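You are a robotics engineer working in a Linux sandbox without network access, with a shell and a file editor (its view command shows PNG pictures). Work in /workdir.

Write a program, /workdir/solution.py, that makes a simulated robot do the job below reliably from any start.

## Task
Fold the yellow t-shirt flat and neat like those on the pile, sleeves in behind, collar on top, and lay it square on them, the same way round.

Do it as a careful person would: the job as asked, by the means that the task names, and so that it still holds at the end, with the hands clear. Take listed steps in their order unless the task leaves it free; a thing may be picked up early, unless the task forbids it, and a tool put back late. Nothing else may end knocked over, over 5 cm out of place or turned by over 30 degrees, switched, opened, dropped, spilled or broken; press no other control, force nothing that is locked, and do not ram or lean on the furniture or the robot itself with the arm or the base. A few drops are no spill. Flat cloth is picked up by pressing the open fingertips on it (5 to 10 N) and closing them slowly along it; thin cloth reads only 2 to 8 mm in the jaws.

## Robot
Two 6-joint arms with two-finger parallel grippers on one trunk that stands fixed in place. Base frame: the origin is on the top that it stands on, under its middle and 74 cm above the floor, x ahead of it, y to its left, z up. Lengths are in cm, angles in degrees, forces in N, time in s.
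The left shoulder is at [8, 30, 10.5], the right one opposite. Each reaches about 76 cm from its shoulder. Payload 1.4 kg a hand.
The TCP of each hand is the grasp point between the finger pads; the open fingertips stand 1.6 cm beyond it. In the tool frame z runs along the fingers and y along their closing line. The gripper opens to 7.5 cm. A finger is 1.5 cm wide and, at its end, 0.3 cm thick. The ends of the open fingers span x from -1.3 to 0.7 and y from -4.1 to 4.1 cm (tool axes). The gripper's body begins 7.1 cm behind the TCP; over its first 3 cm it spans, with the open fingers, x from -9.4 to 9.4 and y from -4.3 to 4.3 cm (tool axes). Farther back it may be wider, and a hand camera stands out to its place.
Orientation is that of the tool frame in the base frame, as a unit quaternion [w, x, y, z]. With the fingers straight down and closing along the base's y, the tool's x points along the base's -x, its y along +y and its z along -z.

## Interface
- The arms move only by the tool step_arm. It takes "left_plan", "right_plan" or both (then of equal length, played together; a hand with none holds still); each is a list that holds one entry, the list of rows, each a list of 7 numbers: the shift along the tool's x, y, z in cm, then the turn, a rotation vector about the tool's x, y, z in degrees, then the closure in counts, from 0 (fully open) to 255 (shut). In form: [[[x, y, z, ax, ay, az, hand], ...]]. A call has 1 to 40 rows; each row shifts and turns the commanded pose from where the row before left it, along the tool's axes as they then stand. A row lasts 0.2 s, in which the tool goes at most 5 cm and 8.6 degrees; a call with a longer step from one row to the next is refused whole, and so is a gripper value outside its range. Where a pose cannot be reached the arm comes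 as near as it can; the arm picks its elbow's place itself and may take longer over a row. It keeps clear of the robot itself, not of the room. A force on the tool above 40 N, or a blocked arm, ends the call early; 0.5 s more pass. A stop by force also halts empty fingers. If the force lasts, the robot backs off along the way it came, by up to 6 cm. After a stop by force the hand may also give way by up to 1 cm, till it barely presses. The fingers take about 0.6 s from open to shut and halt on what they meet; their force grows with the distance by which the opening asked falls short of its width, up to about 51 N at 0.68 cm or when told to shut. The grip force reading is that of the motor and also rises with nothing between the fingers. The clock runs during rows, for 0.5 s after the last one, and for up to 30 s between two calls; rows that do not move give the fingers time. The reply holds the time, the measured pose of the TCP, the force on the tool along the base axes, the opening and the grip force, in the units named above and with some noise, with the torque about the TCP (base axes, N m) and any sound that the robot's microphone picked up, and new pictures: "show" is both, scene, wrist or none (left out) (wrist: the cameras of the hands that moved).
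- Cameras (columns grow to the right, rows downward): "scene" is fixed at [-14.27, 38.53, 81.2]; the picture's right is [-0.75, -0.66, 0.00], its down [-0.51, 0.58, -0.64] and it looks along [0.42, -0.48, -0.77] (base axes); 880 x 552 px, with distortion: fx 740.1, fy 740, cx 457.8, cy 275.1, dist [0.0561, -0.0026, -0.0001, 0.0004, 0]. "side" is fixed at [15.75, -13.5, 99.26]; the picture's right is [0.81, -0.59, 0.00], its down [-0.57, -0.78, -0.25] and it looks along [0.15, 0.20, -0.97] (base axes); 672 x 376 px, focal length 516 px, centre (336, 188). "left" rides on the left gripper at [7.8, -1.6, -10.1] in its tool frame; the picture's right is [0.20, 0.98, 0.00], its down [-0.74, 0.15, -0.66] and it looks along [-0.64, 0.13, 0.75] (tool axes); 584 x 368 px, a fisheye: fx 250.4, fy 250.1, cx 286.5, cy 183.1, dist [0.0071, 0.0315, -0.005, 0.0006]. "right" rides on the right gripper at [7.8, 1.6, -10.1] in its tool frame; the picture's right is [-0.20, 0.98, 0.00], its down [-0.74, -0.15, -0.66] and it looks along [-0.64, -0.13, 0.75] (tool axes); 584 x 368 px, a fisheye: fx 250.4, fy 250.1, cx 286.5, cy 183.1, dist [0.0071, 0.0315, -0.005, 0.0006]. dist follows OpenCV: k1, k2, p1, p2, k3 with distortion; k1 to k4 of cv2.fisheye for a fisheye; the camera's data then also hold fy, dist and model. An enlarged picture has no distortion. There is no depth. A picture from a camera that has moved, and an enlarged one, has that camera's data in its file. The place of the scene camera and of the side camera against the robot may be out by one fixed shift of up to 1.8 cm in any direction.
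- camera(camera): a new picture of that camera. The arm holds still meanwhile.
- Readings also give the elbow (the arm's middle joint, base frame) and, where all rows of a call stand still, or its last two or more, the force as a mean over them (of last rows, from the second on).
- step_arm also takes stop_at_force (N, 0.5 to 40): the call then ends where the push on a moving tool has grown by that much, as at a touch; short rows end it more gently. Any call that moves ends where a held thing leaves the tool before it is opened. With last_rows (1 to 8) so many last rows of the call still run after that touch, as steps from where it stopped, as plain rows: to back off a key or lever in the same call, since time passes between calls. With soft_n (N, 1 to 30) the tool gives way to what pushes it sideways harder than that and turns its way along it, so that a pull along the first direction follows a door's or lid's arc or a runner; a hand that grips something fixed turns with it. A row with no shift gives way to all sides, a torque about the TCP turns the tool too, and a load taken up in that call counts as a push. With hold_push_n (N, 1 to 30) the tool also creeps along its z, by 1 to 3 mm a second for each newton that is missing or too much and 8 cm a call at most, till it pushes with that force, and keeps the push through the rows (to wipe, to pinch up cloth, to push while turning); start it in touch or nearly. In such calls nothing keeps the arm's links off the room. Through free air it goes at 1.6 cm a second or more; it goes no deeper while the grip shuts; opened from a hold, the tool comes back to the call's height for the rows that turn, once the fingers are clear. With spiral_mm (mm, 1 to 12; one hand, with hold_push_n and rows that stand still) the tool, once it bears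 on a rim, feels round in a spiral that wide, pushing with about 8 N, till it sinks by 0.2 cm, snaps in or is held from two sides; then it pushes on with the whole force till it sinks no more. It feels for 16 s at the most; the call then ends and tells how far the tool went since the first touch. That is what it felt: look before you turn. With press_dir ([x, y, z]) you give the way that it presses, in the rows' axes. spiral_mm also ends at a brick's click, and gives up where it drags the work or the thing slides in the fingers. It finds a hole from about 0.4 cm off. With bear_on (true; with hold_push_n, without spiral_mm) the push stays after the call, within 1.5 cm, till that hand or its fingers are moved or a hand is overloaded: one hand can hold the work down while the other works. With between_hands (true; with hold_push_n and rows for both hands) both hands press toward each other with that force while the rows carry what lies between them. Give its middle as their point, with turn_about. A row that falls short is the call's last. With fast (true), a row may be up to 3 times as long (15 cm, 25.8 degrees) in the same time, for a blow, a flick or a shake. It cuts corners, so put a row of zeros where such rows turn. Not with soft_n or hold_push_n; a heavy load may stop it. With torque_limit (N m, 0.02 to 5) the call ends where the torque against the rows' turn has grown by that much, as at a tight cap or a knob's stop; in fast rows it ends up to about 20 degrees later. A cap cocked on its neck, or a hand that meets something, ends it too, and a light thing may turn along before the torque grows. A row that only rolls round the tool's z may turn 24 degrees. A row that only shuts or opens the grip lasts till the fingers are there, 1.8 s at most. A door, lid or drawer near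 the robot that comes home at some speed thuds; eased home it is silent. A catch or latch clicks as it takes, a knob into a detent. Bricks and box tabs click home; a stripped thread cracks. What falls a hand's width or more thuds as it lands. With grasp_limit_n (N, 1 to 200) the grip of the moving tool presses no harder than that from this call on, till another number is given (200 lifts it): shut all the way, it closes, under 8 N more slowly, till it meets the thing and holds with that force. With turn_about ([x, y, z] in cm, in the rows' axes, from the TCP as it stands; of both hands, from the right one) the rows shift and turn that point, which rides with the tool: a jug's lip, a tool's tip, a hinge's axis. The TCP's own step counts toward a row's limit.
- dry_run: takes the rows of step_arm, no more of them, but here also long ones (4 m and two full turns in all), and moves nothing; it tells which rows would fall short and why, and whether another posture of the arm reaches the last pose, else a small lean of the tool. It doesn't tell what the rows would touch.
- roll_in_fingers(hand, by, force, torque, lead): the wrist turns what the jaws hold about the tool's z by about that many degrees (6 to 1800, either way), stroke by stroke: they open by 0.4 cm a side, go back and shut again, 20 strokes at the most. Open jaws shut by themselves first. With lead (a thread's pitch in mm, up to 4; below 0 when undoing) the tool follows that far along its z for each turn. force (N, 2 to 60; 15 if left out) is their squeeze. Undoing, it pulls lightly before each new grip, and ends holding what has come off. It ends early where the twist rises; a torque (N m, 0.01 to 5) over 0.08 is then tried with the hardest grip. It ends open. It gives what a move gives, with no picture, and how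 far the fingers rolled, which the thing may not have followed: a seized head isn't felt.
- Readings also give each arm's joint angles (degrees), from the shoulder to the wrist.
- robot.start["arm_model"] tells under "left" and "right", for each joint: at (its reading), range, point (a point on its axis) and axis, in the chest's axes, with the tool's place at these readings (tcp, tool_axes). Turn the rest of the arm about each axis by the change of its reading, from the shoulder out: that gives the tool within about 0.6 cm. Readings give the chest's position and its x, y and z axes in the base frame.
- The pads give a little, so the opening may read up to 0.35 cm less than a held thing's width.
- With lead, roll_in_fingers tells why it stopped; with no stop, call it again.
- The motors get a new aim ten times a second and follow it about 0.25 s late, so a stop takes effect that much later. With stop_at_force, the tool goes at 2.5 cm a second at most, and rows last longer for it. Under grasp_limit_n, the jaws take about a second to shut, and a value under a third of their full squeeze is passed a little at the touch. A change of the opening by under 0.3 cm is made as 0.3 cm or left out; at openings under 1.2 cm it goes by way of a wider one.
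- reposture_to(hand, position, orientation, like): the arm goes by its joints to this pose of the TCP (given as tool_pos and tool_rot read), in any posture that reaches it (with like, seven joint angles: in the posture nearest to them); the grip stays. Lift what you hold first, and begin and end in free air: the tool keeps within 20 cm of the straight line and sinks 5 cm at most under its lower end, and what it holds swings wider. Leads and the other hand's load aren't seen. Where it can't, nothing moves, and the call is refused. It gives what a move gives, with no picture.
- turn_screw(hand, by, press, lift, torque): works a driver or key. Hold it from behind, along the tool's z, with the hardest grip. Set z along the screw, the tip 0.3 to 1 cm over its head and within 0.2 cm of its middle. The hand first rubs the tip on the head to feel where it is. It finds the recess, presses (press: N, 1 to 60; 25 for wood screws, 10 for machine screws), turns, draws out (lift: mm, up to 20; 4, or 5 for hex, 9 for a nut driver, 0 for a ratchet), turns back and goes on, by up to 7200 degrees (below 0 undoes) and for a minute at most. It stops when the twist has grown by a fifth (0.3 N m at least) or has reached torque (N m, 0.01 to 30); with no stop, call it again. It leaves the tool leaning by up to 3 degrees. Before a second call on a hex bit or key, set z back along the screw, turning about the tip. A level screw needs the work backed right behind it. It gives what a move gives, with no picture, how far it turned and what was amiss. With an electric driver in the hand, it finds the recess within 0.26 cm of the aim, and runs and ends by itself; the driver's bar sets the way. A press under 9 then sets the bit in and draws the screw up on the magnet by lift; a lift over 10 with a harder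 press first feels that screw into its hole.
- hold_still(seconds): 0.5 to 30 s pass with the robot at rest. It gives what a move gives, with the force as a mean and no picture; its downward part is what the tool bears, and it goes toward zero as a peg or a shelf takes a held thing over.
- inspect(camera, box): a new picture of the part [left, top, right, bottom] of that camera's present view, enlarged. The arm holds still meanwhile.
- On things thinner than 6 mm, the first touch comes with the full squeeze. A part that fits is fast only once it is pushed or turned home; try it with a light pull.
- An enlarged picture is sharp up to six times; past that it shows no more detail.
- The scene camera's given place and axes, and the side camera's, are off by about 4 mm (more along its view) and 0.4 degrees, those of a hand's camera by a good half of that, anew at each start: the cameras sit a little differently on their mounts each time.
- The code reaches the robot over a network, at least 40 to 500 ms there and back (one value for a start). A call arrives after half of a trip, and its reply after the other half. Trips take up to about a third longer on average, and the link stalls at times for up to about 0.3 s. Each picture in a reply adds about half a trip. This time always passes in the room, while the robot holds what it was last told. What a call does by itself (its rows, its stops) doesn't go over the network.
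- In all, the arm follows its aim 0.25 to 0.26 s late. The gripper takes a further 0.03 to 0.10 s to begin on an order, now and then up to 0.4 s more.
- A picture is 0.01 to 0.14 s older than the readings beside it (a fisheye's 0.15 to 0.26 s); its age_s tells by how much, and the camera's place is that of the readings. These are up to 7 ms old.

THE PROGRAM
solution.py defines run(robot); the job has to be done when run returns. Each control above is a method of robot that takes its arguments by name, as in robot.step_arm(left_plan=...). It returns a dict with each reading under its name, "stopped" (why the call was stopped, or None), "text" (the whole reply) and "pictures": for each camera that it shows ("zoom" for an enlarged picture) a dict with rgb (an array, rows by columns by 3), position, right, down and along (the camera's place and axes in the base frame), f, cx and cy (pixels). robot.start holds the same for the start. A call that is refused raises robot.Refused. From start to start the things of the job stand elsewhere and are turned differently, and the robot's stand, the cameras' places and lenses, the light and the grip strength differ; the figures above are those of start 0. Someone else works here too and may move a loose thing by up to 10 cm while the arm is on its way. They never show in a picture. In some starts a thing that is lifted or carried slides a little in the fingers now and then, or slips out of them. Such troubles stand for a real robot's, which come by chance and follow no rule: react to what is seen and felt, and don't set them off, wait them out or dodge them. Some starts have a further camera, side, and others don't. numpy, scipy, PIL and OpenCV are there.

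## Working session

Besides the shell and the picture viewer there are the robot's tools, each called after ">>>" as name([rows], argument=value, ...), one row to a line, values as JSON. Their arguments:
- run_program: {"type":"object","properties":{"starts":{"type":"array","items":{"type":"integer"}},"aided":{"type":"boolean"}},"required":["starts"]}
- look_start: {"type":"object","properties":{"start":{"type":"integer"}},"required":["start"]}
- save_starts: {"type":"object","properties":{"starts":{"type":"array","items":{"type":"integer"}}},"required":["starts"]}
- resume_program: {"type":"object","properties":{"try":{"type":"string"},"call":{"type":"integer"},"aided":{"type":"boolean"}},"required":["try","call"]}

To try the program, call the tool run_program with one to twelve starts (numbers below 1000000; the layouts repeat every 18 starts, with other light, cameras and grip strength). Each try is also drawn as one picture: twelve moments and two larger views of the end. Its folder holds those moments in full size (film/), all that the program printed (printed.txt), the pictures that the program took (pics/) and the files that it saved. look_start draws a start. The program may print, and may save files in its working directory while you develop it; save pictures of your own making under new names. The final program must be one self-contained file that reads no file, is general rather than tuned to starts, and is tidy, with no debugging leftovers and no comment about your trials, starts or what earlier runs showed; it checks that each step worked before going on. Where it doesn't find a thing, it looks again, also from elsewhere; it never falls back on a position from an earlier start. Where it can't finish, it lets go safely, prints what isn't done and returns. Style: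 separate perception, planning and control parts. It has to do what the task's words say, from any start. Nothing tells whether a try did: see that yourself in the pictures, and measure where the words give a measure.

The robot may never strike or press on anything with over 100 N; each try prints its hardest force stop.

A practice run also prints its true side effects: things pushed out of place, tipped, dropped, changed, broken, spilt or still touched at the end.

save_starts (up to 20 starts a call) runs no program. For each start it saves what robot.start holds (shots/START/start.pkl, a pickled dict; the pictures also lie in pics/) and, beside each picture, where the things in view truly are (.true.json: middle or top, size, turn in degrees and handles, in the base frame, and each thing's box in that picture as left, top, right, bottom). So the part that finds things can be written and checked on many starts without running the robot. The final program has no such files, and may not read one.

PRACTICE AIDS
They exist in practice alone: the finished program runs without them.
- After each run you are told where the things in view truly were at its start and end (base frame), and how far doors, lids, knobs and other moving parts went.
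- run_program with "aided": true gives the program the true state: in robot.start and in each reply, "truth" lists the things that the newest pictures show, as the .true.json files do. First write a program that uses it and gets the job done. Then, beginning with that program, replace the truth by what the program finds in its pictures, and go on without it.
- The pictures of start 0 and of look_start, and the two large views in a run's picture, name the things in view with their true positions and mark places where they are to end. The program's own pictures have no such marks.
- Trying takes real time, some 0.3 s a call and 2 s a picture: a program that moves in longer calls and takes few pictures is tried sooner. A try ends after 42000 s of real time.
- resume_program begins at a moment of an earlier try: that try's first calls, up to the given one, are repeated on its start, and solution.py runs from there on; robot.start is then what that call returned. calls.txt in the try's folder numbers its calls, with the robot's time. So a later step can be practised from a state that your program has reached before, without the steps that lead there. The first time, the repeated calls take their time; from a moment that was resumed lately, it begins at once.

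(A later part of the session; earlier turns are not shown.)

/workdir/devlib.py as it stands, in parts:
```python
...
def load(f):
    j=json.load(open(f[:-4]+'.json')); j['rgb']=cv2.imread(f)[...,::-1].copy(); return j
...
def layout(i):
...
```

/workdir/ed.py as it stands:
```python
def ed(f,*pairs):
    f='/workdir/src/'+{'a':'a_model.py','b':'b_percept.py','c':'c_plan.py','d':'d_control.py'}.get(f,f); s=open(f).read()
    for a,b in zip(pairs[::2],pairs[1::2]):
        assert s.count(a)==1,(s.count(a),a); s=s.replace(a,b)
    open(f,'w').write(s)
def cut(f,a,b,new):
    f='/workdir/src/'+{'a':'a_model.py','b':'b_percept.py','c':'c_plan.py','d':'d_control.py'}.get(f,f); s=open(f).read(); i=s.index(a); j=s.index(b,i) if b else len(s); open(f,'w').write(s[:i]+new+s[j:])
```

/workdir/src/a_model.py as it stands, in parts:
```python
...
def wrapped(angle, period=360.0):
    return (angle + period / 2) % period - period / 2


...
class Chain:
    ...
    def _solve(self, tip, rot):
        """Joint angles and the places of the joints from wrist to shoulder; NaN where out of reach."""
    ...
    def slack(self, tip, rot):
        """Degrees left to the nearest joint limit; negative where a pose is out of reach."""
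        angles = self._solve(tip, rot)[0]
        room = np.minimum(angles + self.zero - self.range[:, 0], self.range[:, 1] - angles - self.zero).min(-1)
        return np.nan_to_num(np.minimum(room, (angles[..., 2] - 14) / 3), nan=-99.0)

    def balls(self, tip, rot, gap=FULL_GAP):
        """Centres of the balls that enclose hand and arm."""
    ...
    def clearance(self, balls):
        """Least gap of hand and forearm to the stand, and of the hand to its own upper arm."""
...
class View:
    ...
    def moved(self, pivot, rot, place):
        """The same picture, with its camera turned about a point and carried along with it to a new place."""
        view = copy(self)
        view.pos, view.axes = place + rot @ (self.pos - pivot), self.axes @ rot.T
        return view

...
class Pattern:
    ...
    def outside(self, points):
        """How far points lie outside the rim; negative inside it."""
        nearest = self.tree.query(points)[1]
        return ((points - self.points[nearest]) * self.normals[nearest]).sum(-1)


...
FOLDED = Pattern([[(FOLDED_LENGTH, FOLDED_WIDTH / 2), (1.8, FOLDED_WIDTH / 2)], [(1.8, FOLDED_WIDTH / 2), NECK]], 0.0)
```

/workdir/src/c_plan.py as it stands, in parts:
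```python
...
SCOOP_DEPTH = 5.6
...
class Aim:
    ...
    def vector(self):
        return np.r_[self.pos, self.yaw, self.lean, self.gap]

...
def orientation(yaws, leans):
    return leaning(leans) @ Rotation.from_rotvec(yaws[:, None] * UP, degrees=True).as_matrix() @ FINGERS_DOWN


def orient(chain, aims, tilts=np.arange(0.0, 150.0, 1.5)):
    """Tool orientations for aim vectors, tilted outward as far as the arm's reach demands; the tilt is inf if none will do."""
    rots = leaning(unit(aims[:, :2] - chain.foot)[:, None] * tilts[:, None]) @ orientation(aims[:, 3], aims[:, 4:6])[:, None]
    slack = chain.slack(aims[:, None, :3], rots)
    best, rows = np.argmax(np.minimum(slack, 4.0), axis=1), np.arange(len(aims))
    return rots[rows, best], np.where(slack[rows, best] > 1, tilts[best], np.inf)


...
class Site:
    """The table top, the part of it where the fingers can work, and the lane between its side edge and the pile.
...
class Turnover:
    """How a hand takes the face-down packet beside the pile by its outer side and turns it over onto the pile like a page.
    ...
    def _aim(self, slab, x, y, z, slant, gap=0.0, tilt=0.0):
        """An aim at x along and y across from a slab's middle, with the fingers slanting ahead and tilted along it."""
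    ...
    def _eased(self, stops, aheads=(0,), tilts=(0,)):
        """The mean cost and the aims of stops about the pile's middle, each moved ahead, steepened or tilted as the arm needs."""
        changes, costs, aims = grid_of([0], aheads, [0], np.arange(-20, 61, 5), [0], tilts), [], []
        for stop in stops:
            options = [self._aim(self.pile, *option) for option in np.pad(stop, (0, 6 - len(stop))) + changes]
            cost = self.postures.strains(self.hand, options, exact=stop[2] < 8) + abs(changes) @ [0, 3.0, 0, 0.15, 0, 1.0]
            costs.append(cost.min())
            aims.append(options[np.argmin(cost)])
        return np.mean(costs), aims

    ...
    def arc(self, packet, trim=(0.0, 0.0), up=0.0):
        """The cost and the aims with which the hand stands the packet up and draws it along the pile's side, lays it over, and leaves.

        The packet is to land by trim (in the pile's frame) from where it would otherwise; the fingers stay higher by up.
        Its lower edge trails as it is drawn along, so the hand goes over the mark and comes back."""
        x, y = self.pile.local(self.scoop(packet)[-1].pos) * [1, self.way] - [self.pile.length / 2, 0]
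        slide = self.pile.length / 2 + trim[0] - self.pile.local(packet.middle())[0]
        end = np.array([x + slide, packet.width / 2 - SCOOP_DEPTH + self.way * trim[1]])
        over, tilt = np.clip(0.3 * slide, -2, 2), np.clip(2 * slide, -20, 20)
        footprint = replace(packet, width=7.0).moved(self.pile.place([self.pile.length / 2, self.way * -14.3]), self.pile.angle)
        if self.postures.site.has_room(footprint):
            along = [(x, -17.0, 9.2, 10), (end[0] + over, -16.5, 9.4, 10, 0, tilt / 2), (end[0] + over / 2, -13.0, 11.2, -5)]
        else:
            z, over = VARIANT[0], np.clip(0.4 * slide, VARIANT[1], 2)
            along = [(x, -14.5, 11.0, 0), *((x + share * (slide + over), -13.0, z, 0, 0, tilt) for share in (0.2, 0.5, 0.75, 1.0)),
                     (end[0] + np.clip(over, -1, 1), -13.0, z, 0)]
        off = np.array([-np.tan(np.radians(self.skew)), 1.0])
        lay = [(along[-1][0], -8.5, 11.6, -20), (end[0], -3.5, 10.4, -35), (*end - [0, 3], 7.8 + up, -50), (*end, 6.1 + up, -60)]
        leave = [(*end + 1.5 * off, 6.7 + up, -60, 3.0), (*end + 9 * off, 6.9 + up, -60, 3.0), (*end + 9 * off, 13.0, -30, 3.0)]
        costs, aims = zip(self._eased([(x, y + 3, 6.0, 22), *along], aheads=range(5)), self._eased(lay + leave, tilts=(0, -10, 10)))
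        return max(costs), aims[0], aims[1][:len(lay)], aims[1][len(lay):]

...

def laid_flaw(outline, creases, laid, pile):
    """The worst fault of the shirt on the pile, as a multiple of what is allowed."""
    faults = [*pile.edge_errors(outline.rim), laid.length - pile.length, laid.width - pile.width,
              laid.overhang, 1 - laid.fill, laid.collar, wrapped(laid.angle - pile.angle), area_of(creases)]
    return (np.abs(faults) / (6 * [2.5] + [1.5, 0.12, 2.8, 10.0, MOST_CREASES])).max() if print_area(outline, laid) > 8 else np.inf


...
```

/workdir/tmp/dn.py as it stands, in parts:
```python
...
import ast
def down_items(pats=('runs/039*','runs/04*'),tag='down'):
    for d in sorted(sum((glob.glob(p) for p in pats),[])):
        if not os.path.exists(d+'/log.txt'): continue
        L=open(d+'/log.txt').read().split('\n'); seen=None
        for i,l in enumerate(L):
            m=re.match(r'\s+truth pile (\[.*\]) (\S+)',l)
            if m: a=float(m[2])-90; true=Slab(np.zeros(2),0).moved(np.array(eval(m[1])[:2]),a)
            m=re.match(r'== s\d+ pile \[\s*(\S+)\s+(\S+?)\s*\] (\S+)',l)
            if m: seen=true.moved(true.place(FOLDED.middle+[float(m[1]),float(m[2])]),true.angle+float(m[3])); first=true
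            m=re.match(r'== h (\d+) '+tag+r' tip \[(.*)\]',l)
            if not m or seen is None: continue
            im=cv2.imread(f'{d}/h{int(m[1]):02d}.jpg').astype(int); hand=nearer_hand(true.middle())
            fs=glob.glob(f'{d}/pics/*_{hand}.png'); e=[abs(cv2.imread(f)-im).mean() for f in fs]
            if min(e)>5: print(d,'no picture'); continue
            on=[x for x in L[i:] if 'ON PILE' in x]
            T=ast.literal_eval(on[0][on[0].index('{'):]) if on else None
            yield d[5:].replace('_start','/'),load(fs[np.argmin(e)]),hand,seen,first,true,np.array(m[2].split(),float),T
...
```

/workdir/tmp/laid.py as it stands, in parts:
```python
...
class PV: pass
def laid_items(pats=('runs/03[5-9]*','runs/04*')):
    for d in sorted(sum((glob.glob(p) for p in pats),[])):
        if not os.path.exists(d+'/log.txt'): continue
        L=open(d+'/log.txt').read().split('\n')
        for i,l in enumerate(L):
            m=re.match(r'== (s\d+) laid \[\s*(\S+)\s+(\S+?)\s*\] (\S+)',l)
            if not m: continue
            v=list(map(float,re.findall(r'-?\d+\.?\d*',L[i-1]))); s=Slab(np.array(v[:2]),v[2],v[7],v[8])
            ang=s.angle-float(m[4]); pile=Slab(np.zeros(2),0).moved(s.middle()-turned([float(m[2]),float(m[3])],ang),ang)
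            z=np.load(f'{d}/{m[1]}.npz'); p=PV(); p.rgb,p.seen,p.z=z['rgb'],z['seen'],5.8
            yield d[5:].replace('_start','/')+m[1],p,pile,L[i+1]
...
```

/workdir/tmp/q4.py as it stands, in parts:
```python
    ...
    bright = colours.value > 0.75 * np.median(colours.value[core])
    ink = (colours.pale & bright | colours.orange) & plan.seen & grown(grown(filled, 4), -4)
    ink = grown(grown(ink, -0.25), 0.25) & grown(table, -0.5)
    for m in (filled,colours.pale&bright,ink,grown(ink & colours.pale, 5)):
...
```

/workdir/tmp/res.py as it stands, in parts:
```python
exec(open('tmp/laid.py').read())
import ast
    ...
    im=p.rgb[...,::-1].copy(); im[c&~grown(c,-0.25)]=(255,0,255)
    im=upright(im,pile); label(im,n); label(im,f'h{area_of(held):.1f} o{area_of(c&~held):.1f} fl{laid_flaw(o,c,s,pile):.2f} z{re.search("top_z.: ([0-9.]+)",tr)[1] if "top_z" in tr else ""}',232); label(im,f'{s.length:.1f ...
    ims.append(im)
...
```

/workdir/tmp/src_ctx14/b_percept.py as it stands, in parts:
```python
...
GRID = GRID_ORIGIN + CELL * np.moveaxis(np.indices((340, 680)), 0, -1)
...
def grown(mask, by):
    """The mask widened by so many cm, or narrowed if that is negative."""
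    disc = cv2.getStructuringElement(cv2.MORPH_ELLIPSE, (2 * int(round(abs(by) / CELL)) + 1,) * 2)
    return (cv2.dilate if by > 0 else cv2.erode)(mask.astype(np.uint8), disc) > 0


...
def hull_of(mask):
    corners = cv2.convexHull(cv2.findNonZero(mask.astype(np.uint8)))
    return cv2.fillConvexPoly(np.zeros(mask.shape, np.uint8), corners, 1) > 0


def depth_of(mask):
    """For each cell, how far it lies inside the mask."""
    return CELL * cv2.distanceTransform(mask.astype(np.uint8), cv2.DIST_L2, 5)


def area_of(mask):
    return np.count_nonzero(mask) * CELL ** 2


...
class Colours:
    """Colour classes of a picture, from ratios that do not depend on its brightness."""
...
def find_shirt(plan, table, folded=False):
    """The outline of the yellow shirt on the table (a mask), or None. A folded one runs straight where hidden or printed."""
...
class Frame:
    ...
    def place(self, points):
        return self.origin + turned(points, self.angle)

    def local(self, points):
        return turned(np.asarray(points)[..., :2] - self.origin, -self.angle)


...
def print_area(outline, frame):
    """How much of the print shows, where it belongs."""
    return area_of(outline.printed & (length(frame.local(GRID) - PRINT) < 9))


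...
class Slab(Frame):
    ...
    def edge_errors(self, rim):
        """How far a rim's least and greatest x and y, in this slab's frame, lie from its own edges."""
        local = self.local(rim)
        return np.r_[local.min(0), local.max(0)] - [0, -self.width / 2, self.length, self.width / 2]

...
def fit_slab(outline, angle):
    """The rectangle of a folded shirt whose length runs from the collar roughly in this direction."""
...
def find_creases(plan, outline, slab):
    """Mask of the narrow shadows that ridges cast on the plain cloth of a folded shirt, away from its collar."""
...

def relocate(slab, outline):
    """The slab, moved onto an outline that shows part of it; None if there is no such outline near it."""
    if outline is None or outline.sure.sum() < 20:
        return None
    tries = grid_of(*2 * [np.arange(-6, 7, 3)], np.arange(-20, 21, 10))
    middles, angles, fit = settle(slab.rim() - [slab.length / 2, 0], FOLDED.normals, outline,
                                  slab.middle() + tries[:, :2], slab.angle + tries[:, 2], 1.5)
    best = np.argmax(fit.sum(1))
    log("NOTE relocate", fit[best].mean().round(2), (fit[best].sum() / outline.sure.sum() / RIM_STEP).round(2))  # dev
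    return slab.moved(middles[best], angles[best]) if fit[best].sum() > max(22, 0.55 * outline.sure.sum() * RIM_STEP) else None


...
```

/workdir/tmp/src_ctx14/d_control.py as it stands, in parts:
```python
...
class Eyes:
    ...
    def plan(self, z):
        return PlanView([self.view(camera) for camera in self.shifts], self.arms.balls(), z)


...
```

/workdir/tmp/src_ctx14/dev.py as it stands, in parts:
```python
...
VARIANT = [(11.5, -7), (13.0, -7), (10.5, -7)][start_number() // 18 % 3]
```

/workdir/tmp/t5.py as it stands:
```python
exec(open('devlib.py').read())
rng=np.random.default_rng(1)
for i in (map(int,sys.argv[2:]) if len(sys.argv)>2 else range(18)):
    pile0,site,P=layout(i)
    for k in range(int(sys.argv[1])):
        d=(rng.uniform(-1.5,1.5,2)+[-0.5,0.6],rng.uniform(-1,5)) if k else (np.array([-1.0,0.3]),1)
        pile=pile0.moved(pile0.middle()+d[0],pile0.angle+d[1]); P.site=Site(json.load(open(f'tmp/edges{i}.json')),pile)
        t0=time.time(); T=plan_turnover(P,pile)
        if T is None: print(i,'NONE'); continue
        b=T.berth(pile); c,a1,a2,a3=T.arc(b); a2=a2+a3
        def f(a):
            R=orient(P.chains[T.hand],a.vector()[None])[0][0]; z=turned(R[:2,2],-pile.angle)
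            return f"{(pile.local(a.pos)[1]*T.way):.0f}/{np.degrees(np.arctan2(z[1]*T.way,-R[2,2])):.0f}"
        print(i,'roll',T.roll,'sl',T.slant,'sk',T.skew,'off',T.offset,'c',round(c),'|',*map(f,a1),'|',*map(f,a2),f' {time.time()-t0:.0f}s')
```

View /workdir/tmp/a.jpg

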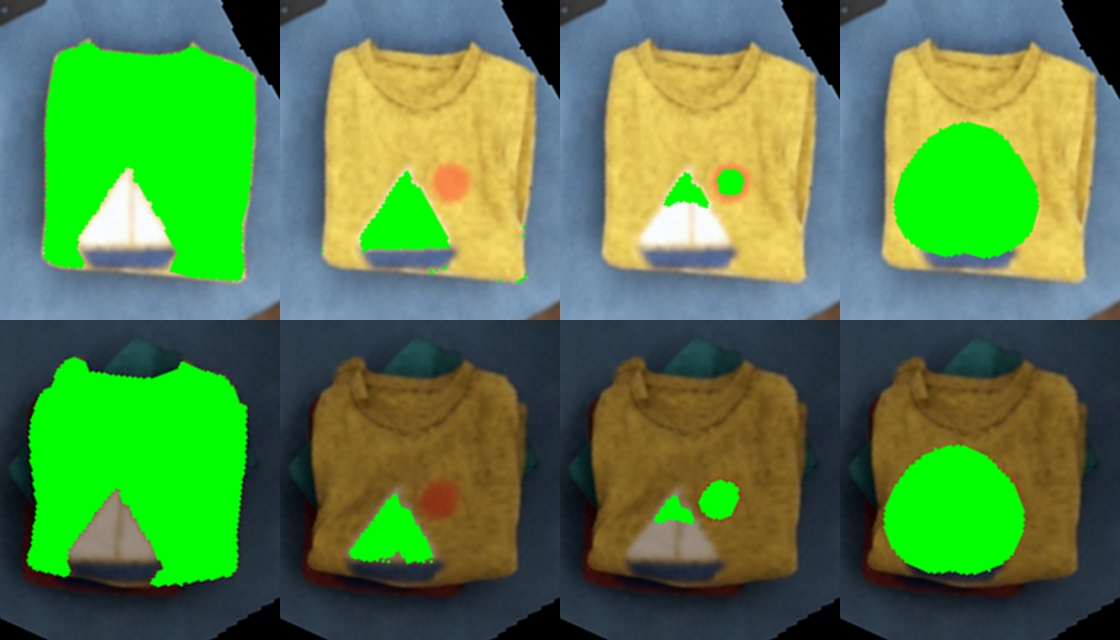

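```bash
cd /workdir && cat > tmp/e.py <<'E'
from ed import *
ed('b','''    ink = (colours.pale & bright | colours.orange) & plan.seen & grown(grown(filled, 4), -4)
''','''    ink = (colours.pale & bright | colours.orange) & plan.seen & (hull_of(filled) if folded else grown(grown(filled, 4), -4))
''','''def relocate(slab, outline):''','''def uncovered(plan, outline):
    """How far the top of the pile shows beyond the shirt that lies on it."""
    beyond = depth_of(~outline.mask)
    return beyond[grown(Colours(plan.rgb).teal & plan.seen & (beyond < 6), -0.5)].max(initial=0.0)


def relocate(slab, outline):''')
ed('c','''np.argmax(np.minimum(slack, 4.0), axis=1)''','''np.argmax(np.minimum(slack, 4.0) - 0.06 * tilts, axis=1)''',
'''def laid_flaw(outline, creases, laid, pile):''','''def laid_flaw(plan, outline, creases, laid, pile):''',
'''laid.length - pile.length, laid.width - pile.width,
''','''laid.length - pile.length, laid.width - pile.width, uncovered(plan, outline),
''','''(6 * [2.5] + [1.5,''','''(6 * [2.5] + [2.8, 1.5,''')
ed('d','laid_flaw(outline,','laid_flaw(plan, outline,')
E
PYTHONPATH=. python tmp/e.py; sed -i 's/laid_flaw(o,/laid_flaw(p,o,/' tmp/res.py
cat > tmp/q3.py <<'E'
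exec(open('tmp/laid.py').read())
import ast
for n,p,pile,tr in laid_items(('runs/039*','runs/04*')):
    o=find_shirt(p,pile.outside(GRID)<16,folded=True)
    if o is None: continue
    s=fit_slab(o,pile.angle); c=find_creases(p,o,s)
    print(n,f'fl {laid_flaw(p,o,c,s,pile):.2f} ov {s.overhang:.1f} unc {uncovered(p,o):.1f} {s.length:.1f}x{s.width:.1f} tp {s.taper:.1f} sk {s.skew:.1f} fill {s.fill:.2f} cr {area_of(c):.0f} col {s.collar:.1f} a {wrapped(s.angle-pile.angle):.0f} P{print_area(o,s):.0f}',pile.edge_errors(o.rim))
E
python tmp/q3.py
```

```text
039/55s21 fl 1.25 ov 0.4 unc 0.9 23.1x20.9 tp -1.6 sk -0.5 fill 0.93 cr 14 col -1.8 a -5 P50 [ 1.4 -1.3  2.   1.6]
039/61s19 fl 2.49 ov 0.7 unc 2.0 21.2x20.4 tp -3.8 sk -1.5 fill 0.93 cr 27 col 2.0 a 19 P44 [ 0.7 -2.2  3.3  1.7]
040/72s34 fl 1.56 ov 0.8 unc 1.0 21.9x20.5 tp -2.4 sk 0.6 fill 0.96 cr 17 col -1.6 a -1 P43 [-0.1 -0.5 -0.7  2.2]
040/74s25 fl 1.39 ov 0.3 unc 0.0 23.3x20.2 tp 0.1 sk 0.3 fill 0.93 cr 15 col -1.2 a -1 P56 [-0.5  0.1  0.3  1.8]
040/75s22 fl 1.50 ov 0.5 unc 0.0 23.2x21.8 tp 0.5 sk -1.4 fill 0.93 cr 16 col 0.2 a -2 P50 [-0.5 -0.4 -0.2  3.4]
040/77s33 fl 1.00 ov 0.7 unc 0.8 22.9x19.4 tp -3.3 sk -0.0 fill 0.96 cr 6 col -2.8 a 3 P50 [-0.8 -0.5 -0.2  1.5]
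040/79s23 fl 1.36 ov 1.4 unc 2.0 22.5x19.8 tp 2.4 sk -2.2 fill 0.87 cr 15 col -0.8 a -3 P34 [ 1.  -2.2  0.8  0.4]
040/83s20 fl 2.11 ov 1.1 unc 0.0 23.3x21.1 tp -0.7 sk 2.6 fill 0.94 cr 23 col -0.2 a 4 P49 [ 0.  -2.   1.2  1.5]
040/99s31 fl 2.74 ov 1.0 unc 0.0 23.8x20.8 tp -0.7 sk 2.2 fill 0.91 cr 30 col -2.8 a -1 P48 [-1.2 -1.2  1.   1.1]
041/102s20 fl 0.89 ov 0.7 unc 0.0 23.3x20.2 tp 1.8 sk 0.3 fill 0.95 cr 3 col 1.0 a 1 P54 [-0.  -0.1  0.8  2.2]
041/102s21 fl 0.85 ov 0.6 unc 0.0 23.1x20.1 tp 1.2 sk 0.3 fill 0.96 cr 3 col 2.0 a -0 P55 [0.2 0.1 0.8 2.1]
041/102s22 fl 2.84 ov 0.6 unc 2.3 22.4x19.7 tp -0.9 sk 2.2 fill 0.92 cr 31 col 4.4 a 2 P35 [0.5 1.8 0.6 3.2]
041/102s23 fl inf ov 1.7 unc 5.5 20.1x14.4 tp -11.2 sk -5.7 fill 0.83 cr 28 col 2.0 a 28 P0 [2.6 7.5 1.1 7.4]
041/103s20 fl 2.38 ov 0.6 unc 3.8 22.2x17.3 tp 1.2 sk -1.7 fill 0.93 cr 1 col -0.2 a 6 P45 [-0.1  6.   0.2  5.9]
041/103s21 fl 2.38 ov 0.5 unc 3.9 22.3x17.3 tp 1.6 sk -1.5 fill 0.93 cr 1 col 0.0 a 7 P45 [-0.   5.8  0.3  6. ]
041/103s22 fl 2.47 ov 0.6 unc 3.8 22.4x17.4 tp 1.8 sk -1.5 fill 0.93 cr 1 col 0.4 a 7 P46 [0.1 6.  0.4 6.2]
041/103s23 fl 2.54 ov 0.6 unc 4.3 22.3x16.7 tp 2.0 sk -1.7 fill 0.92 cr 3 col -0.2 a 6 P43 [-0.1  6.4  0.2  5.9]
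041/104s21 fl 1.84 ov 0.5 unc 0.0 23.0x20.3 tp 0.1 sk 1.5 fill 0.94 cr 20 col -1.2 a 1 P48 [-0.2 -1.9  0.4  0. ]
041/104s22 fl 0.72 ov 0.5 unc 0.0 23.0x20.2 tp -0.3 sk 1.3 fill 0.95 cr 4 col -1.4 a 1 P49 [-0.3 -1.8  0.4  0.3]
041/104s23 fl 0.69 ov 0.4 unc 0.0 23.1x20.2 tp -0.6 sk 1.1 fill 0.95 cr 1 col -1.4 a 1 P49 [-0.3 -1.7  0.3  0.3]
041/104s24 fl 3.94 ov 1.7 unc 2.3 22.2x22.5 tp -3.2 sk 5.3 fill 0.88 cr 43 col -0.8 a 3 P23 [-1.1 -0.2 -0.1  4.8]
041/106s24 fl 2.82 ov 0.4 unc 0.0 24.5x21.5 tp -0.3 sk -0.9 fill 0.88 cr 31 col -0.8 a -5 P53 [-0.7 -2.   0.9  1.9]
041/106s25 fl 0.97 ov 0.4 unc 0.0 23.9x21.3 tp -0.2 sk -0.4 fill 0.91 cr 8 col -0.6 a -6 P54 [ 0.3 -2.2  1.2  1.8]
041/106s26 fl 0.85 ov 0.3 unc 0.0 23.1x21.0 tp -0.4 sk -0.1 fill 0.93 cr 4 col 0.2 a -6 P50 [ 0.7 -1.8  1.4  2. ]
041/106s27 fl 1.98 ov 0.5 unc 2.9 23.0x20.1 tp -3.3 sk 2.6 fill 0.90 cr 22 col -4.6 a 8 P38 [1.4 1.  1.5 3.9]
041/115s25 fl 1.25 ov 0.9 unc 1.1 23.4x21.8 tp -2.6 sk 0.2 fill 0.91 cr 14 col -0.8 a 11 P40 [-0.3 -2.8  2.6  2.3]
041/115s26 fl 1.22 ov 0.7 unc 1.1 22.8x21.9 tp -2.8 sk 1.0 fill 0.93 cr 4 col -1.0 a 12 P44 [ 0.6 -2.7  2.9  2.5]
041/115s27 fl 2.51 ov 1.4 unc 3.0 21.5x21.8 tp -9.1 sk -6.1 fill 0.87 cr 28 col 0.2 a 14 P35 [ 1.2 -1.4  3.8  3.3]
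041/115s28 fl inf ov 1.1 unc 5.4 21.1x18.4 tp -5.2 sk 7.6 fill 0.84 cr 45 col 0.4 a 30 P0 [3.1 3.7 1.  8. ]
041/92s22 fl 1.10 ov 1.6 unc 0.0 23.2x18.5 tp 6.2 sk 2.8 fill 0.88 cr 5 col 2.6 a 3 P53 [-1.8 -0.5 -1.   1.3]
041/92s23 fl 1.13 ov 1.7 unc 0.0 23.1x18.4 tp 5.7 sk 2.7 fill 0.89 cr 0 col 1.6 a 3 P54 [-1.7 -0.4 -1.   1.3]
041/92s24 fl 0.98 ov 1.4 unc 0.0 23.2x18.5 tp 6.2 sk 2.8 fill 0.88 cr 0 col 1.6 a 2 P56 [-1.6 -0.3 -0.6  1.3]
041/92s25 fl inf ov 1.1 unc 5.4 21.1x14.6 tp 3.6 sk 1.9 fill 0.87 cr 22 col 1.0 a 32 P1 [ 1.   3.4 -1.7  4.1]
041/93s26 fl 2.36 ov 0.3 unc 0.0 22.8x21.3 tp -0.2 sk -0.7 fill 0.93 cr 26 col -0.2 a 3 P55 [-1.5 -1.2 -0.5  1.8]
041/93s27 fl 1.95 ov 0.3 unc 0.0 22.8x21.3 tp -0.3 sk -0.7 fill 0.93 cr 21 col 0.2 a 3 P56 [-1.4 -1.3 -0.4  1.7]
041/93s28 fl 0.71 ov 0.4 unc 0.0 22.8x20.6 tp 0.1 sk -1.1 fill 0.95 cr 7 col 1.2 a 2 P55 [-1.3 -0.6 -0.3  1.8]
041/93s29 fl 3.12 ov 1.4 unc 4.2 21.0x20.0 tp -8.5 sk 2.4 fill 0.86 cr 34 col 3.4 a 9 P14 [-1.4  2.2 -2.3  6.2]
043/121s24 fl 2.10 ov 0.4 unc 0.0 22.0x20.9 tp -0.5 sk -1.0 fill 0.95 cr 23 col -0.6 a 2 P48 [0.1 0.1 0.2 2.7]
043/121s25 fl 1.17 ov 0.3 unc 0.0 21.8x20.8 tp -0.2 sk -0.9 fill 0.96 cr 8 col 0.4 a 2 P49 [0.6 0.3 0.3 2.9]
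043/121s26 fl 1.16 ov 0.3 unc 0.0 21.8x20.8 tp -0.0 sk -0.8 fill 0.96 cr 6 col 0.8 a 2 P49 [0.7 0.4 0.3 2.9]
043/122s23 fl 1.56 ov 0.3 unc 0.0 23.0x19.9 tp -0.1 sk 1.0 fill 0.96 cr 17 col 0.4 a 2 P51 [ 0.2 -0.3  0.6  1.4]
043/122s24 fl 0.65 ov 0.6 unc 0.0 23.0x20.0 tp -0.3 sk 0.9 fill 0.96 cr 6 col 0.4 a 2 P52 [ 0.2 -0.3  0.7  1.6]
043/130s24 fl 0.72 ov 0.2 unc 0.0 22.6x20.3 tp -1.0 sk 0.5 fill 0.96 cr 5 col -1.4 a -2 P48 [-0.2 -0.1  0.2  1.8]
043/130s25 fl 0.76 ov 0.3 unc 0.0 22.5x20.3 tp -0.9 sk 0.4 fill 0.96 cr 1 col -1.8 a -3 P54 [-0.2 -0.2  0.5  1.9]
043/133s23 fl inf ov 0.7 unc 2.1 22.4x21.2 tp -1.6 sk -0.0 fill 0.86 cr 37 col -4.4 a 5 P8 [-0.5 -2.9 -0.5  0.6]
043/133s24 fl 2.49 ov 0.8 unc 2.2 22.4x21.0 tp -2.3 sk -0.2 fill 0.88 cr 27 col -4.6 a 6 P23 [-0.6 -2.9 -0.4  0.6]
043/133s25 fl 1.72 ov 0.8 unc 2.2 22.3x21.1 tp -2.5 sk -0.5 fill 0.88 cr 19 col -4.6 a 7 P28 [-0.7 -3.  -0.4  0.8]
043/133s26 fl 1.80 ov 0.4 unc 2.4 21.9x20.9 tp -5.5 sk 1.8 fill 0.91 cr 4 col 0.4 a 18 P34 [-0.5 -2.5  0.7  2.2]
043/135s19 fl 1.59 ov 1.1 unc 0.0 23.1x20.4 tp -0.5 sk 2.7 fill 0.93 cr 18 col -2.4 a 3 P45 [-1.5 -3.5 -0.4 -1.1]
043/135s20 fl 1.34 ov 0.8 unc 0.0 23.1x20.1 tp -1.2 sk 2.3 fill 0.93 cr 6 col -2.2 a 4 P46 [-1.5 -3.3 -0.7 -1.1]
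043/135s21 fl 1.29 ov 0.6 unc 0.0 23.2x20.0 tp -1.1 sk 1.6 fill 0.93 cr 4 col -2.0 a 4 P47 [-1.5 -3.2 -0.8 -1.2]
043/151s41 fl 2.27 ov 1.1 unc 3.8 20.1x20.9 tp -6.2 sk -3.1 fill 0.91 cr 25 col -3.0 a 10 P26 [-0.8 -2.2 -0.9  1.6]
043/151s42 fl 1.43 ov 1.0 unc 4.0 21.5x19.6 tp -5.6 sk 1.3 fill 0.94 cr 10 col -2.2 a 9 P38 [ 0.1 -1.8 -0.7  1.2]
043/153s20 fl 1.15 ov 1.3 unc 0.0 23.5x19.8 tp 1.9 sk 2.8 fill 0.93 cr 13 col -0.4 a 0 P52 [-1.2  0.2  0.9  1.9]
043/153s21 fl 0.77 ov 1.2 unc 0.0 23.5x19.8 tp 1.6 sk 2.6 fill 0.93 cr 2 col 0.0 a -0 P53 [-1.5  0.3  0.7  1.7]
043/169s22 fl 2.65 ov 0.8 unc 1.8 22.5x21.9 tp -6.2 sk -0.9 fill 0.88 cr 29 col -2.8 a 10 P38 [-0.2 -2.6  1.5  1.7]
043/169s23 fl 1.31 ov 0.9 unc 2.1 22.6x22.2 tp -5.8 sk 0.3 fill 0.89 cr 11 col -2.4 a 11 P46 [-0.1 -2.7  1.8  2.2]
043/169s24 fl 1.25 ov 1.0 unc 2.0 22.4x22.0 tp -5.6 sk 0.5 fill 0.90 cr 4 col -1.8 a 12 P46 [-0.3 -2.7  1.8  2.3]
043/171s20 fl 1.71 ov 1.0 unc 0.0 24.0x20.3 tp -1.1 sk 2.7 fill 0.92 cr 19 col -1.8 a -1 P47 [-1.8 -1.3  0.6  0.6]
043/171s21 fl 0.70 ov 1.0 unc 0.0 24.0x20.3 tp -1.6 sk 2.5 fill 0.93 cr 2 col -1.4 a -1 P50 [-1.7 -1.1  0.7  0.8]
043/187s28 fl 2.07 ov 0.6 unc 3.4 22.1x20.9 tp -0.6 sk -0.8 fill 0.91 cr 23 col -2.4 a -6 P47 [-0.7 -2.2 -0.8  1.3]
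043/187s29 fl 1.23 ov 0.5 unc 3.4 21.8x20.8 tp -0.2 sk 0.1 fill 0.94 cr 6 col -1.8 a -4 P47 [-0.7 -1.8 -0.9  1.1]
043/205s26 fl 1.06 ov 0.8 unc 1.5 23.1x20.5 tp 0.6 sk -1.4 fill 0.91 cr 12 col -0.6 a 4 P49 [-0.3 -2.6  1.   0.5]
043/205s27 fl 1.64 ov 0.7 unc 1.5 23.4x20.6 tp 0.2 sk -0.8 fill 0.91 cr 11 col -4.6 a 4 P51 [-0.4 -2.6  1.   0.6]
043/205s28 fl 1.57 ov 0.7 unc 1.5 23.2x20.3 tp 0.0 sk -0.6 fill 0.92 cr 7 col -4.4 a 4 P50 [-0.2 -2.2  1.1  0.8]
043/223s23 fl 2.07 ov 0.5 unc 3.5 22.8x21.4 tp -3.6 sk -2.1 fill 0.90 cr 23 col -1.4 a 5 P47 [-0.  -1.5  1.4  2.4]
043/223s24 fl 1.34 ov 0.5 unc 3.8 22.9x21.3 tp -3.7 sk -2.0 fill 0.90 cr 14 col -1.0 a 5 P48 [ 0.1 -1.4  1.5  2.5]
043/223s25 fl 1.43 ov 0.6 unc 4.0 23.0x21.0 tp -3.6 sk -2.2 fill 0.90 cr 8 col -1.8 a 5 P47 [-0.  -1.2  1.5  2.3]
```

```bash
cd /workdir && cat > tmp/e.py <<'E'
from ed import *
ed('c','''packet.width / 2 - SCOOP_DEPTH + self.way * trim[1]])''','''packet.width / 2 - SCOOP_DEPTH - 0.6 + self.way * trim[1]])''',
'''            z, over = VARIANT[0], np.clip(0.4 * slide, VARIANT[1], 2)
            along = [(x, -14.5, 11.0, 0), *((x + share * (slide + over), -13.0, z, 0, 0, tilt) for share in (0.2, 0.5, 0.75, 1.0)),
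                     (end[0] + np.clip(over, -1, 1), -13.0, z, 0)]
''','''            z, over, tilt = VARIANT[0], np.clip(0.4 * slide, -VARIANT[1], VARIANT[1]), VARIANT[2] * tilt
            along = [(x, -15.5, 10.5, 0), *((x + share * (slide + over), -14.0, z, 0, 0, tilt) for share in (0.2, 0.4, 0.6, 0.8, 1.0)),
                     (end[0] + np.clip(over, -1, 1), -13.0, z, 0)]
''','''@ [0, 3.0, 0, 0.15, 0, 1.0]''','''@ [0, 9.0, 0, 0.15, 0, 1.0]''','aheads=range(5)','aheads=np.arange(0, 5, 0.5)')
E
PYTHONPATH=. python tmp/e.py; sed -i 's/^VARIANT = .*/VARIANT = [(10.5, 4, 1), (10.5, 5, 0), (11.7, 4, 0.5)][start_number() \/\/ 18 % 3]/' src/dev.py; sed -i 's/{(pile.local(a.pos)\[1\]\*T.way):.0f}/{(pile.local(a.pos)[1]*T.way):.1f}/' tmp/t5.py; python tmp/t5.py 4 7 9; python tmp/t5.py 1
```

```text
7 roll 1 sl 45 sk 10 off 19.5 c 22 | -22.6/57 -15.5/-10 -14.0/-8 -14.0/-1 -12.5/13 -12.0/8 -10.0/0 -9.5/9 | -8.5/9 -3.5/-7 0.3/-15 3.3/-18 4.8/-15 12.3/-10 12.3/1  11s
7 roll 1 sl 45 sk 0 off 19.5 c 16 | -22.5/47 -15.5/0 -14.0/-3 -14.0/2 -14.0/12 -12.5/7 -13.5/1 -12.0/5 | -8.5/0 -3.5/-10 0.3/-17 3.3/-19 4.7/-17 12.2/-10 12.2/0  12s
7 roll 1 sl 45 sk 10 off 18.0 c 17 | -22.5/62 -15.5/-5 -14.0/-5 -14.0/-5 -13.5/11 -12.5/10 -10.0/0 -10.5/8 | -8.5/6 -3.5/-5 0.2/-15 3.2/-18 4.8/-15 12.3/-10 12.3/5  11s
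7 roll 1 sl 45 sk 10 off 18.0 c 16 | -22.5/62 -15.5/-5 -14.0/-5 -14.0/-5 -13.5/11 -12.5/10 -12.5/7 -10.5/8 | -8.5/5 -3.5/-5 0.2/-15 3.2/-18 4.7/-15 12.2/-10 12.2/5  11s
9 roll -1 sl 45 sk 0 off -18.0 c 7 | -22.6/52 -15.5/0 -14.0/3 -14.0/2 -13.5/6 -14.0/10 -14.0/4 -13.0/4 | -8.5/0 -3.5/-10 0.2/-16 3.2/-19 4.7/-15 12.3/-9 12.3/5  11s
9 roll -1 sl 45 sk 0 off -19.5 c 15 | -22.6/42 -15.5/0 -14.0/-0 -14.0/-1 -12.0/9 -13.0/10 -13.0/1 -12.0/6 | -8.5/0 -3.5/-10 0.2/-17 3.2/-19 4.7/-17 12.2/-10 12.2/0  11s
9 roll -1 sl 45 sk 0 off -18.0 c 13 | -22.5/42 -15.5/0 -14.0/-0 -14.0/-2 -12.5/6 -13.0/10 -13.0/3 -12.0/5 | -8.5/0 -3.5/-10 0.2/-17 3.3/-19 4.8/-17 12.2/-10 12.2/0  11s
9 roll -1 sl 45 sk 0 off -18.0 c 6 | -22.5/62 -15.5/0 -14.0/6 -14.0/4 -14.0/8 -13.5/10 -13.0/-0 -13.0/0 | -8.5/0 -3.5/-10 0.3/-15 3.3/-17 4.8/-15 12.3/-9 12.3/5  11s
0 roll 1 sl 45 sk 0 off 0.0 c 5 | -21.5/47 -17.0/-10 -16.5/-10 -13.0/-5 | -8.5/-10 -3.5/-10 0.2/-18 3.2/-19 4.8/-15 12.3/-5 12.3/5  8s
1 roll 1 sl 40 sk 30 off 0.0 c 1 | -21.5/22 -17.0/10 -16.5/10 -13.0/-5 | -8.5/-20 -3.5/-35 0.2/-50 3.2/-60 4.8/-60 12.2/-43 12.2/-25  7s
2 roll 1 sl 45 sk -10 off 6.0 c 6 | -22.1/2 -17.0/10 -16.5/5 -13.0/-0 | -8.5/-0 -3.5/-5 0.3/-10 3.2/-10 4.8/-9 12.3/1 12.3/10  7s
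3 roll 1 sl 45 sk 20 off 0.0 c 2 | -21.5/22 -17.0/10 -16.5/10 -13.0/-5 | -8.5/-20 -3.5/-35 0.3/-45 3.3/-45 4.7/-40 12.3/-28 12.3/-15  6s
4 roll 1 sl 45 sk 0 off 4.5 c 5 | -22.0/22 -17.0/5 -16.5/-10 -13.0/-5 | -8.5/-10 -3.5/-10 0.3/-19 3.2/-20 4.8/-17 12.2/-9 12.2/5  7s
5 roll 1 sl 45 sk -10 off 9.0 c 6 | -22.4/67 -17.0/10 -16.5/0 -13.0/0 | -8.5/-5 -3.5/-5 0.2/-12 3.2/-12 4.7/-10 12.2/0 12.2/10  7s
6 roll 1 sl 45 sk 10 off 0.0 c 3 | -21.6/22 -17.0/10 -16.5/10 -13.0/-5 | -8.5/-20 -3.5/-30 0.2/-34 3.2/-33 4.7/-29 12.2/-19 12.2/-5  7s
7 roll 1 sl 45 sk 10 off 19.5 c 22 | -22.6/57 -15.5/-10 -14.0/-8 -14.0/-1 -12.5/13 -12.0/8 -10.0/0 -9.5/9 | -8.5/9 -3.5/-7 0.3/-15 3.3/-18 4.8/-15 12.3/-10 12.3/1  11s
8 roll 1 sl 45 sk 20 off 0.0 c 2 | -21.6/22 -17.0/10 -16.5/10 -13.0/-5 | -8.5/-20 -3.5/-35 0.2/-50 3.2/-49 4.7/-45 12.2/-30 12.2/-15  6s
9 roll -1 sl 45 sk 0 off -18.0 c 7 | -22.6/52 -15.5/0 -14.0/3 -14.0/2 -13.5/6 -14.0/10 -14.0/4 -13.0/4 | -8.5/0 -3.5/-10 0.2/-16 3.2/-19 4.7/-15 12.3/-9 12.3/5  11s
10 roll 1 sl 45 sk 10 off 0.0 c 3 | -21.5/22 -17.0/10 -16.5/10 -13.0/-5 | -8.5/-20 -3.5/-25 0.3/-33 3.2/-33 4.7/-29 12.2/-20 12.2/-5  8s
11 roll 1 sl 30 sk 10 off 0.0 c 2 | -21.6/22 -17.0/10 -16.5/10 -13.0/-5 | -8.5/-20 -3.5/-35 0.2/-50 3.2/-50 4.8/-45 12.3/-33 12.3/-10  8s
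12 roll 1 sl 45 sk 0 off 1.5 c 5 | -21.7/67 -17.0/0 -16.5/0 -13.0/-5 | -8.5/-10 -3.5/-10 0.2/-15 3.2/-15 4.7/-12 12.2/-4 12.2/5  8s
13 roll 1 sl 30 sk 30 off 0.0 c 5 | -21.6/22 -17.0/10 -16.5/10 -13.0/-5 | -8.5/-20 -3.5/-30 0.2/-30 3.2/-75 4.7/-75 12.3/-55 12.3/-30  8s
14 roll 1 sl 45 sk 10 off 0.0 c 4 | -21.6/22 -17.0/40 -16.5/40 -13.0/-15 | -8.5/-20 -3.5/-25 0.3/-29 3.3/-30 4.8/-28 12.3/-17 12.3/-5  8s
15 roll 1 sl 45 sk 10 off 0.0 c 3 | -21.6/22 -17.0/10 -16.5/10 -13.0/-5 | -8.5/-20 -3.5/-25 0.2/-33 3.2/-30 4.7/-28 12.2/-19 12.2/-5  8s
16 roll 1 sl 40 sk 20 off 0.0 c 2 | -21.5/22 -17.0/10 -16.5/10 -13.0/-5 | -8.5/-20 -3.5/-35 0.2/-50 3.2/-49 4.8/-44 12.2/-30 12.2/-15  8s
17 roll 1 sl 45 sk 20 off 0.0 c 2 | -21.5/22 -17.0/10 -16.5/10 -13.0/-5 | -8.5/-20 -3.5/-35 0.2/-40 3.3/-39 4.8/-35 12.2/-24 12.2/-10  7s
```

```bash
cd /workdir && cat > tmp/q2.py <<'E'
exec(open('devlib.py').read())
pile,site,P=layout(7)
pile=pile.moved(pile.place(FOLDED.middle+[-0.4,1.5]),pile.angle+4); P.site=Site(json.load(open(f'tmp/edges7.json')),pile)
ch=P.chains['left']; print(pile.local(ch.foot))
for skew in (10,0,-10,-20):
  T=Turnover(P,pile,'left',1,1,45,skew,16.5)
  for x in (3,-1,-5):
   for y in (-12,-13.5):
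    row=[]
    for sl in (15,10,5,0,-5):
        a=T._aim(pile,x,y,10.5,sl); v=a.vector()[None]; R=orientation(v[:,3],v[:,4:6])
        b=ch.balls(v[:,:3],R,0.0); q=ch._solve(v[:,:3],R)[0][0]+ch.zero; j=np.argmin(np.minimum(q-ch.range[:,0],ch.range[:,1]-q))
        row.append(f"{sl}: s{ch.slack(v[:,:3],R)[0]:3.0f}(j{j}) r{ch.clearance(b)[0]:4.1f} x{(b[0,:,0]-ch.radii).min():3.0f}")
    print(skew,x,y,' | '.join(row))
E
python tmp/q2.py
```

```text
[ 11.6 -23.5]
10 3 -12 15: s 10(j3) r 3.2 x-14 | 10: s  9(j3) r 3.5 x-11 | 5: s  7(j3) r 3.7 x -9 | 0: s  5(j3) r 3.8 x -8 | -5: s  3(j3) r 4.0 x -6
10 3 -13.5 15: s  8(j3) r 2.0 x-16 | 10: s  6(j3) r 2.1 x-13 | 5: s  5(j3) r 2.3 x-11 | 0: s  3(j3) r 2.4 x -9 | -5: s  1(j3) r 2.6 x -7
10 -1 -12 15: s  6(j3) r 2.1 x -5 | 10: s  4(j3) r 3.0 x -5 | 5: s  3(j3) r 3.5 x -5 | 0: s  1(j3) r 3.7 x -4 | -5: s -1(j3) r 3.8 x -4
10 -1 -13.5 15: s  2(j3) r 1.4 x -6 | 10: s  1(j3) r 1.9 x -5 | 5: s  0(j3) r 2.1 x -5 | 0: s -1(j3) r 2.2 x -5 | -5: s -3(j3) r 2.4 x -4
10 -5 -12 15: s -5(j5) r 2.4 x -9 | 10: s  0(j5) r 3.2 x -9 | 5: s  1(j3) r 4.0 x -8 | 0: s -0(j3) r 4.4 x -8 | -5: s -2(j3) r 4.8 x -8
10 -5 -13.5 15: s-12(j5) r 1.8 x-10 | 10: s -5(j5) r 2.5 x -9 | 5: s -2(j3) r 3.2 x -9 | 0: s -3(j3) r 3.5 x -9 | -5: s -4(j3) r 3.7 x -8
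0 3 -12 15: s  9(j3) r 3.6 x-14 | 10: s  8(j3) r 3.8 x-12 | 5: s  7(j3) r 3.9 x-11 | 0: s  5(j3) r 4.0 x -9 | -5: s  3(j3) r 4.2 x -7
0 3 -13.5 15: s  6(j3) r 2.2 x-16 | 10: s  6(j3) r 2.4 x-14 | 5: s  5(j3) r 2.5 x-12 | 0: s  3(j3) r 2.6 x-10 | -5: s  2(j3) r 2.8 x -8
0 -1 -12 15: s  7(j3) r 2.1 x-12 | 10: s  6(j3) r 2.9 x-10 | 5: s  4(j3) r 3.6 x -9 | 0: s  3(j3) r 3.8 x -7 | -5: s  1(j3) r 3.9 x -6
0 -1 -13.5 15: s  4(j3) r 1.4 x-14 | 10: s  3(j3) r 2.0 x-12 | 5: s  2(j3) r 2.2 x-10 | 0: s  1(j3) r 2.4 x -8 | -5: s -1(j3) r 2.5 x -7
0 -5 -12 15: s  7(j3) r 1.8 x -7 | 10: s  6(j3) r 2.6 x -7 | 5: s  4(j3) r 3.3 x -6 | 0: s  2(j3) r 4.1 x -6 | -5: s  1(j3) r 4.5 x -6
0 -5 -13.5 15: s  4(j3) r 1.0 x -8 | 10: s  3(j3) r 1.8 x -7 | 5: s  1(j3) r 2.5 x -7 | 0: s  0(j3) r 3.2 x -7 | -5: s -1(j3) r 3.5 x -6
-10 3 -12 15: s  7(j3) r 3.6 x-12 | 10: s  6(j3) r 3.9 x-11 | 5: s  5(j3) r 4.1 x -9 | 0: s  4(j3) r 4.2 x -8 | -5: s  2(j3) r 4.3 x -6
-10 3 -13.5 15: s  4(j3) r 2.0 x-13 | 10: s  4(j3) r 2.5 x-12 | 5: s  3(j3) r 2.7 x-10 | 0: s  2(j3) r 2.8 x -9 | -5: s  1(j3) r 3.0 x -7
-10 -1 -12 15: s  6(j3) r 2.1 x-14 | 10: s  5(j3) r 2.8 x-12 | 5: s  4(j3) r 3.5 x-10 | 0: s  3(j3) r 3.8 x -8 | -5: s  1(j3) r 4.0 x -6
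-10 -1 -13.5 15: s  2(j3) r 1.3 x-15 | 10: s  2(j3) r 2.0 x-13 | 5: s  1(j3) r 2.2 x-11 | 0: s  0(j3) r 2.4 x-10 | -5: s -1(j3) r 2.6 x -8
-10 -5 -12 15: s  7(j3) r 1.2 x-11 | 10: s  6(j3) r 1.9 x -9 | 5: s  5(j3) r 2.7 x -8 | 0: s  3(j3) r 3.4 x -6 | -5: s  2(j3) r 4.0 x -5
-10 -5 -13.5 15: s  3(j3) r 0.3 x-12 | 10: s  3(j3) r 1.1 x-10 | 5: s  2(j3) r 1.8 x -9 | 0: s  1(j3) r 2.5 x -7 | -5: s -1(j3) r 3.0 x -6
-20 3 -12 15: s  4(j3) r 2.2 x -8 | 10: s  4(j3) r 3.3 x -7 | 5: s  3(j3) r 4.2 x -6 | 0: s  2(j3) r 4.3 x -5 | -5: s  0(j3) r 4.5 x -4
-20 3 -13.5 15: s  2(j3) r 0.7 x -9 | 10: s  2(j3) r 2.0 x -8 | 5: s  1(j3) r 2.8 x -7 | 0: s  0(j3) r 2.9 x -6 | -5: s -1(j3) r 3.1 x -5
-20 -1 -12 15: s  4(j3) r 2.2 x-12 | 10: s  3(j3) r 2.8 x-10 | 5: s  3(j3) r 3.4 x -9 | 0: s  2(j3) r 3.8 x -7 | -5: s  0(j3) r 4.0 x -6
-20 -1 -13.5 15: s  0(j3) r 1.4 x-12 | 10: s  0(j3) r 1.9 x-11 | 5: s  0(j3) r 2.2 x-10 | 0: s -1(j3) r 2.3 x -8 | -5: s -1(j3) r 2.5 x -7
-20 -5 -12 15: s  5(j3) r 0.7 x-13 | 10: s  4(j3) r 1.4 x-11 | 5: s  4(j3) r 2.1 x -9 | 0: s  3(j3) r 2.8 x -8 | -5: s  1(j3) r 3.4 x -6
-20 -5 -13.5 15: s  0(j3) r-0.2 x-14 | 10: s  1(j3) r 0.5 x-12 | 5: s  0(j3) r 1.1 x-11 | 0: s -0(j3) r 1.8 x -9 | -5: s -1(j3) r 2.4 x -7
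```

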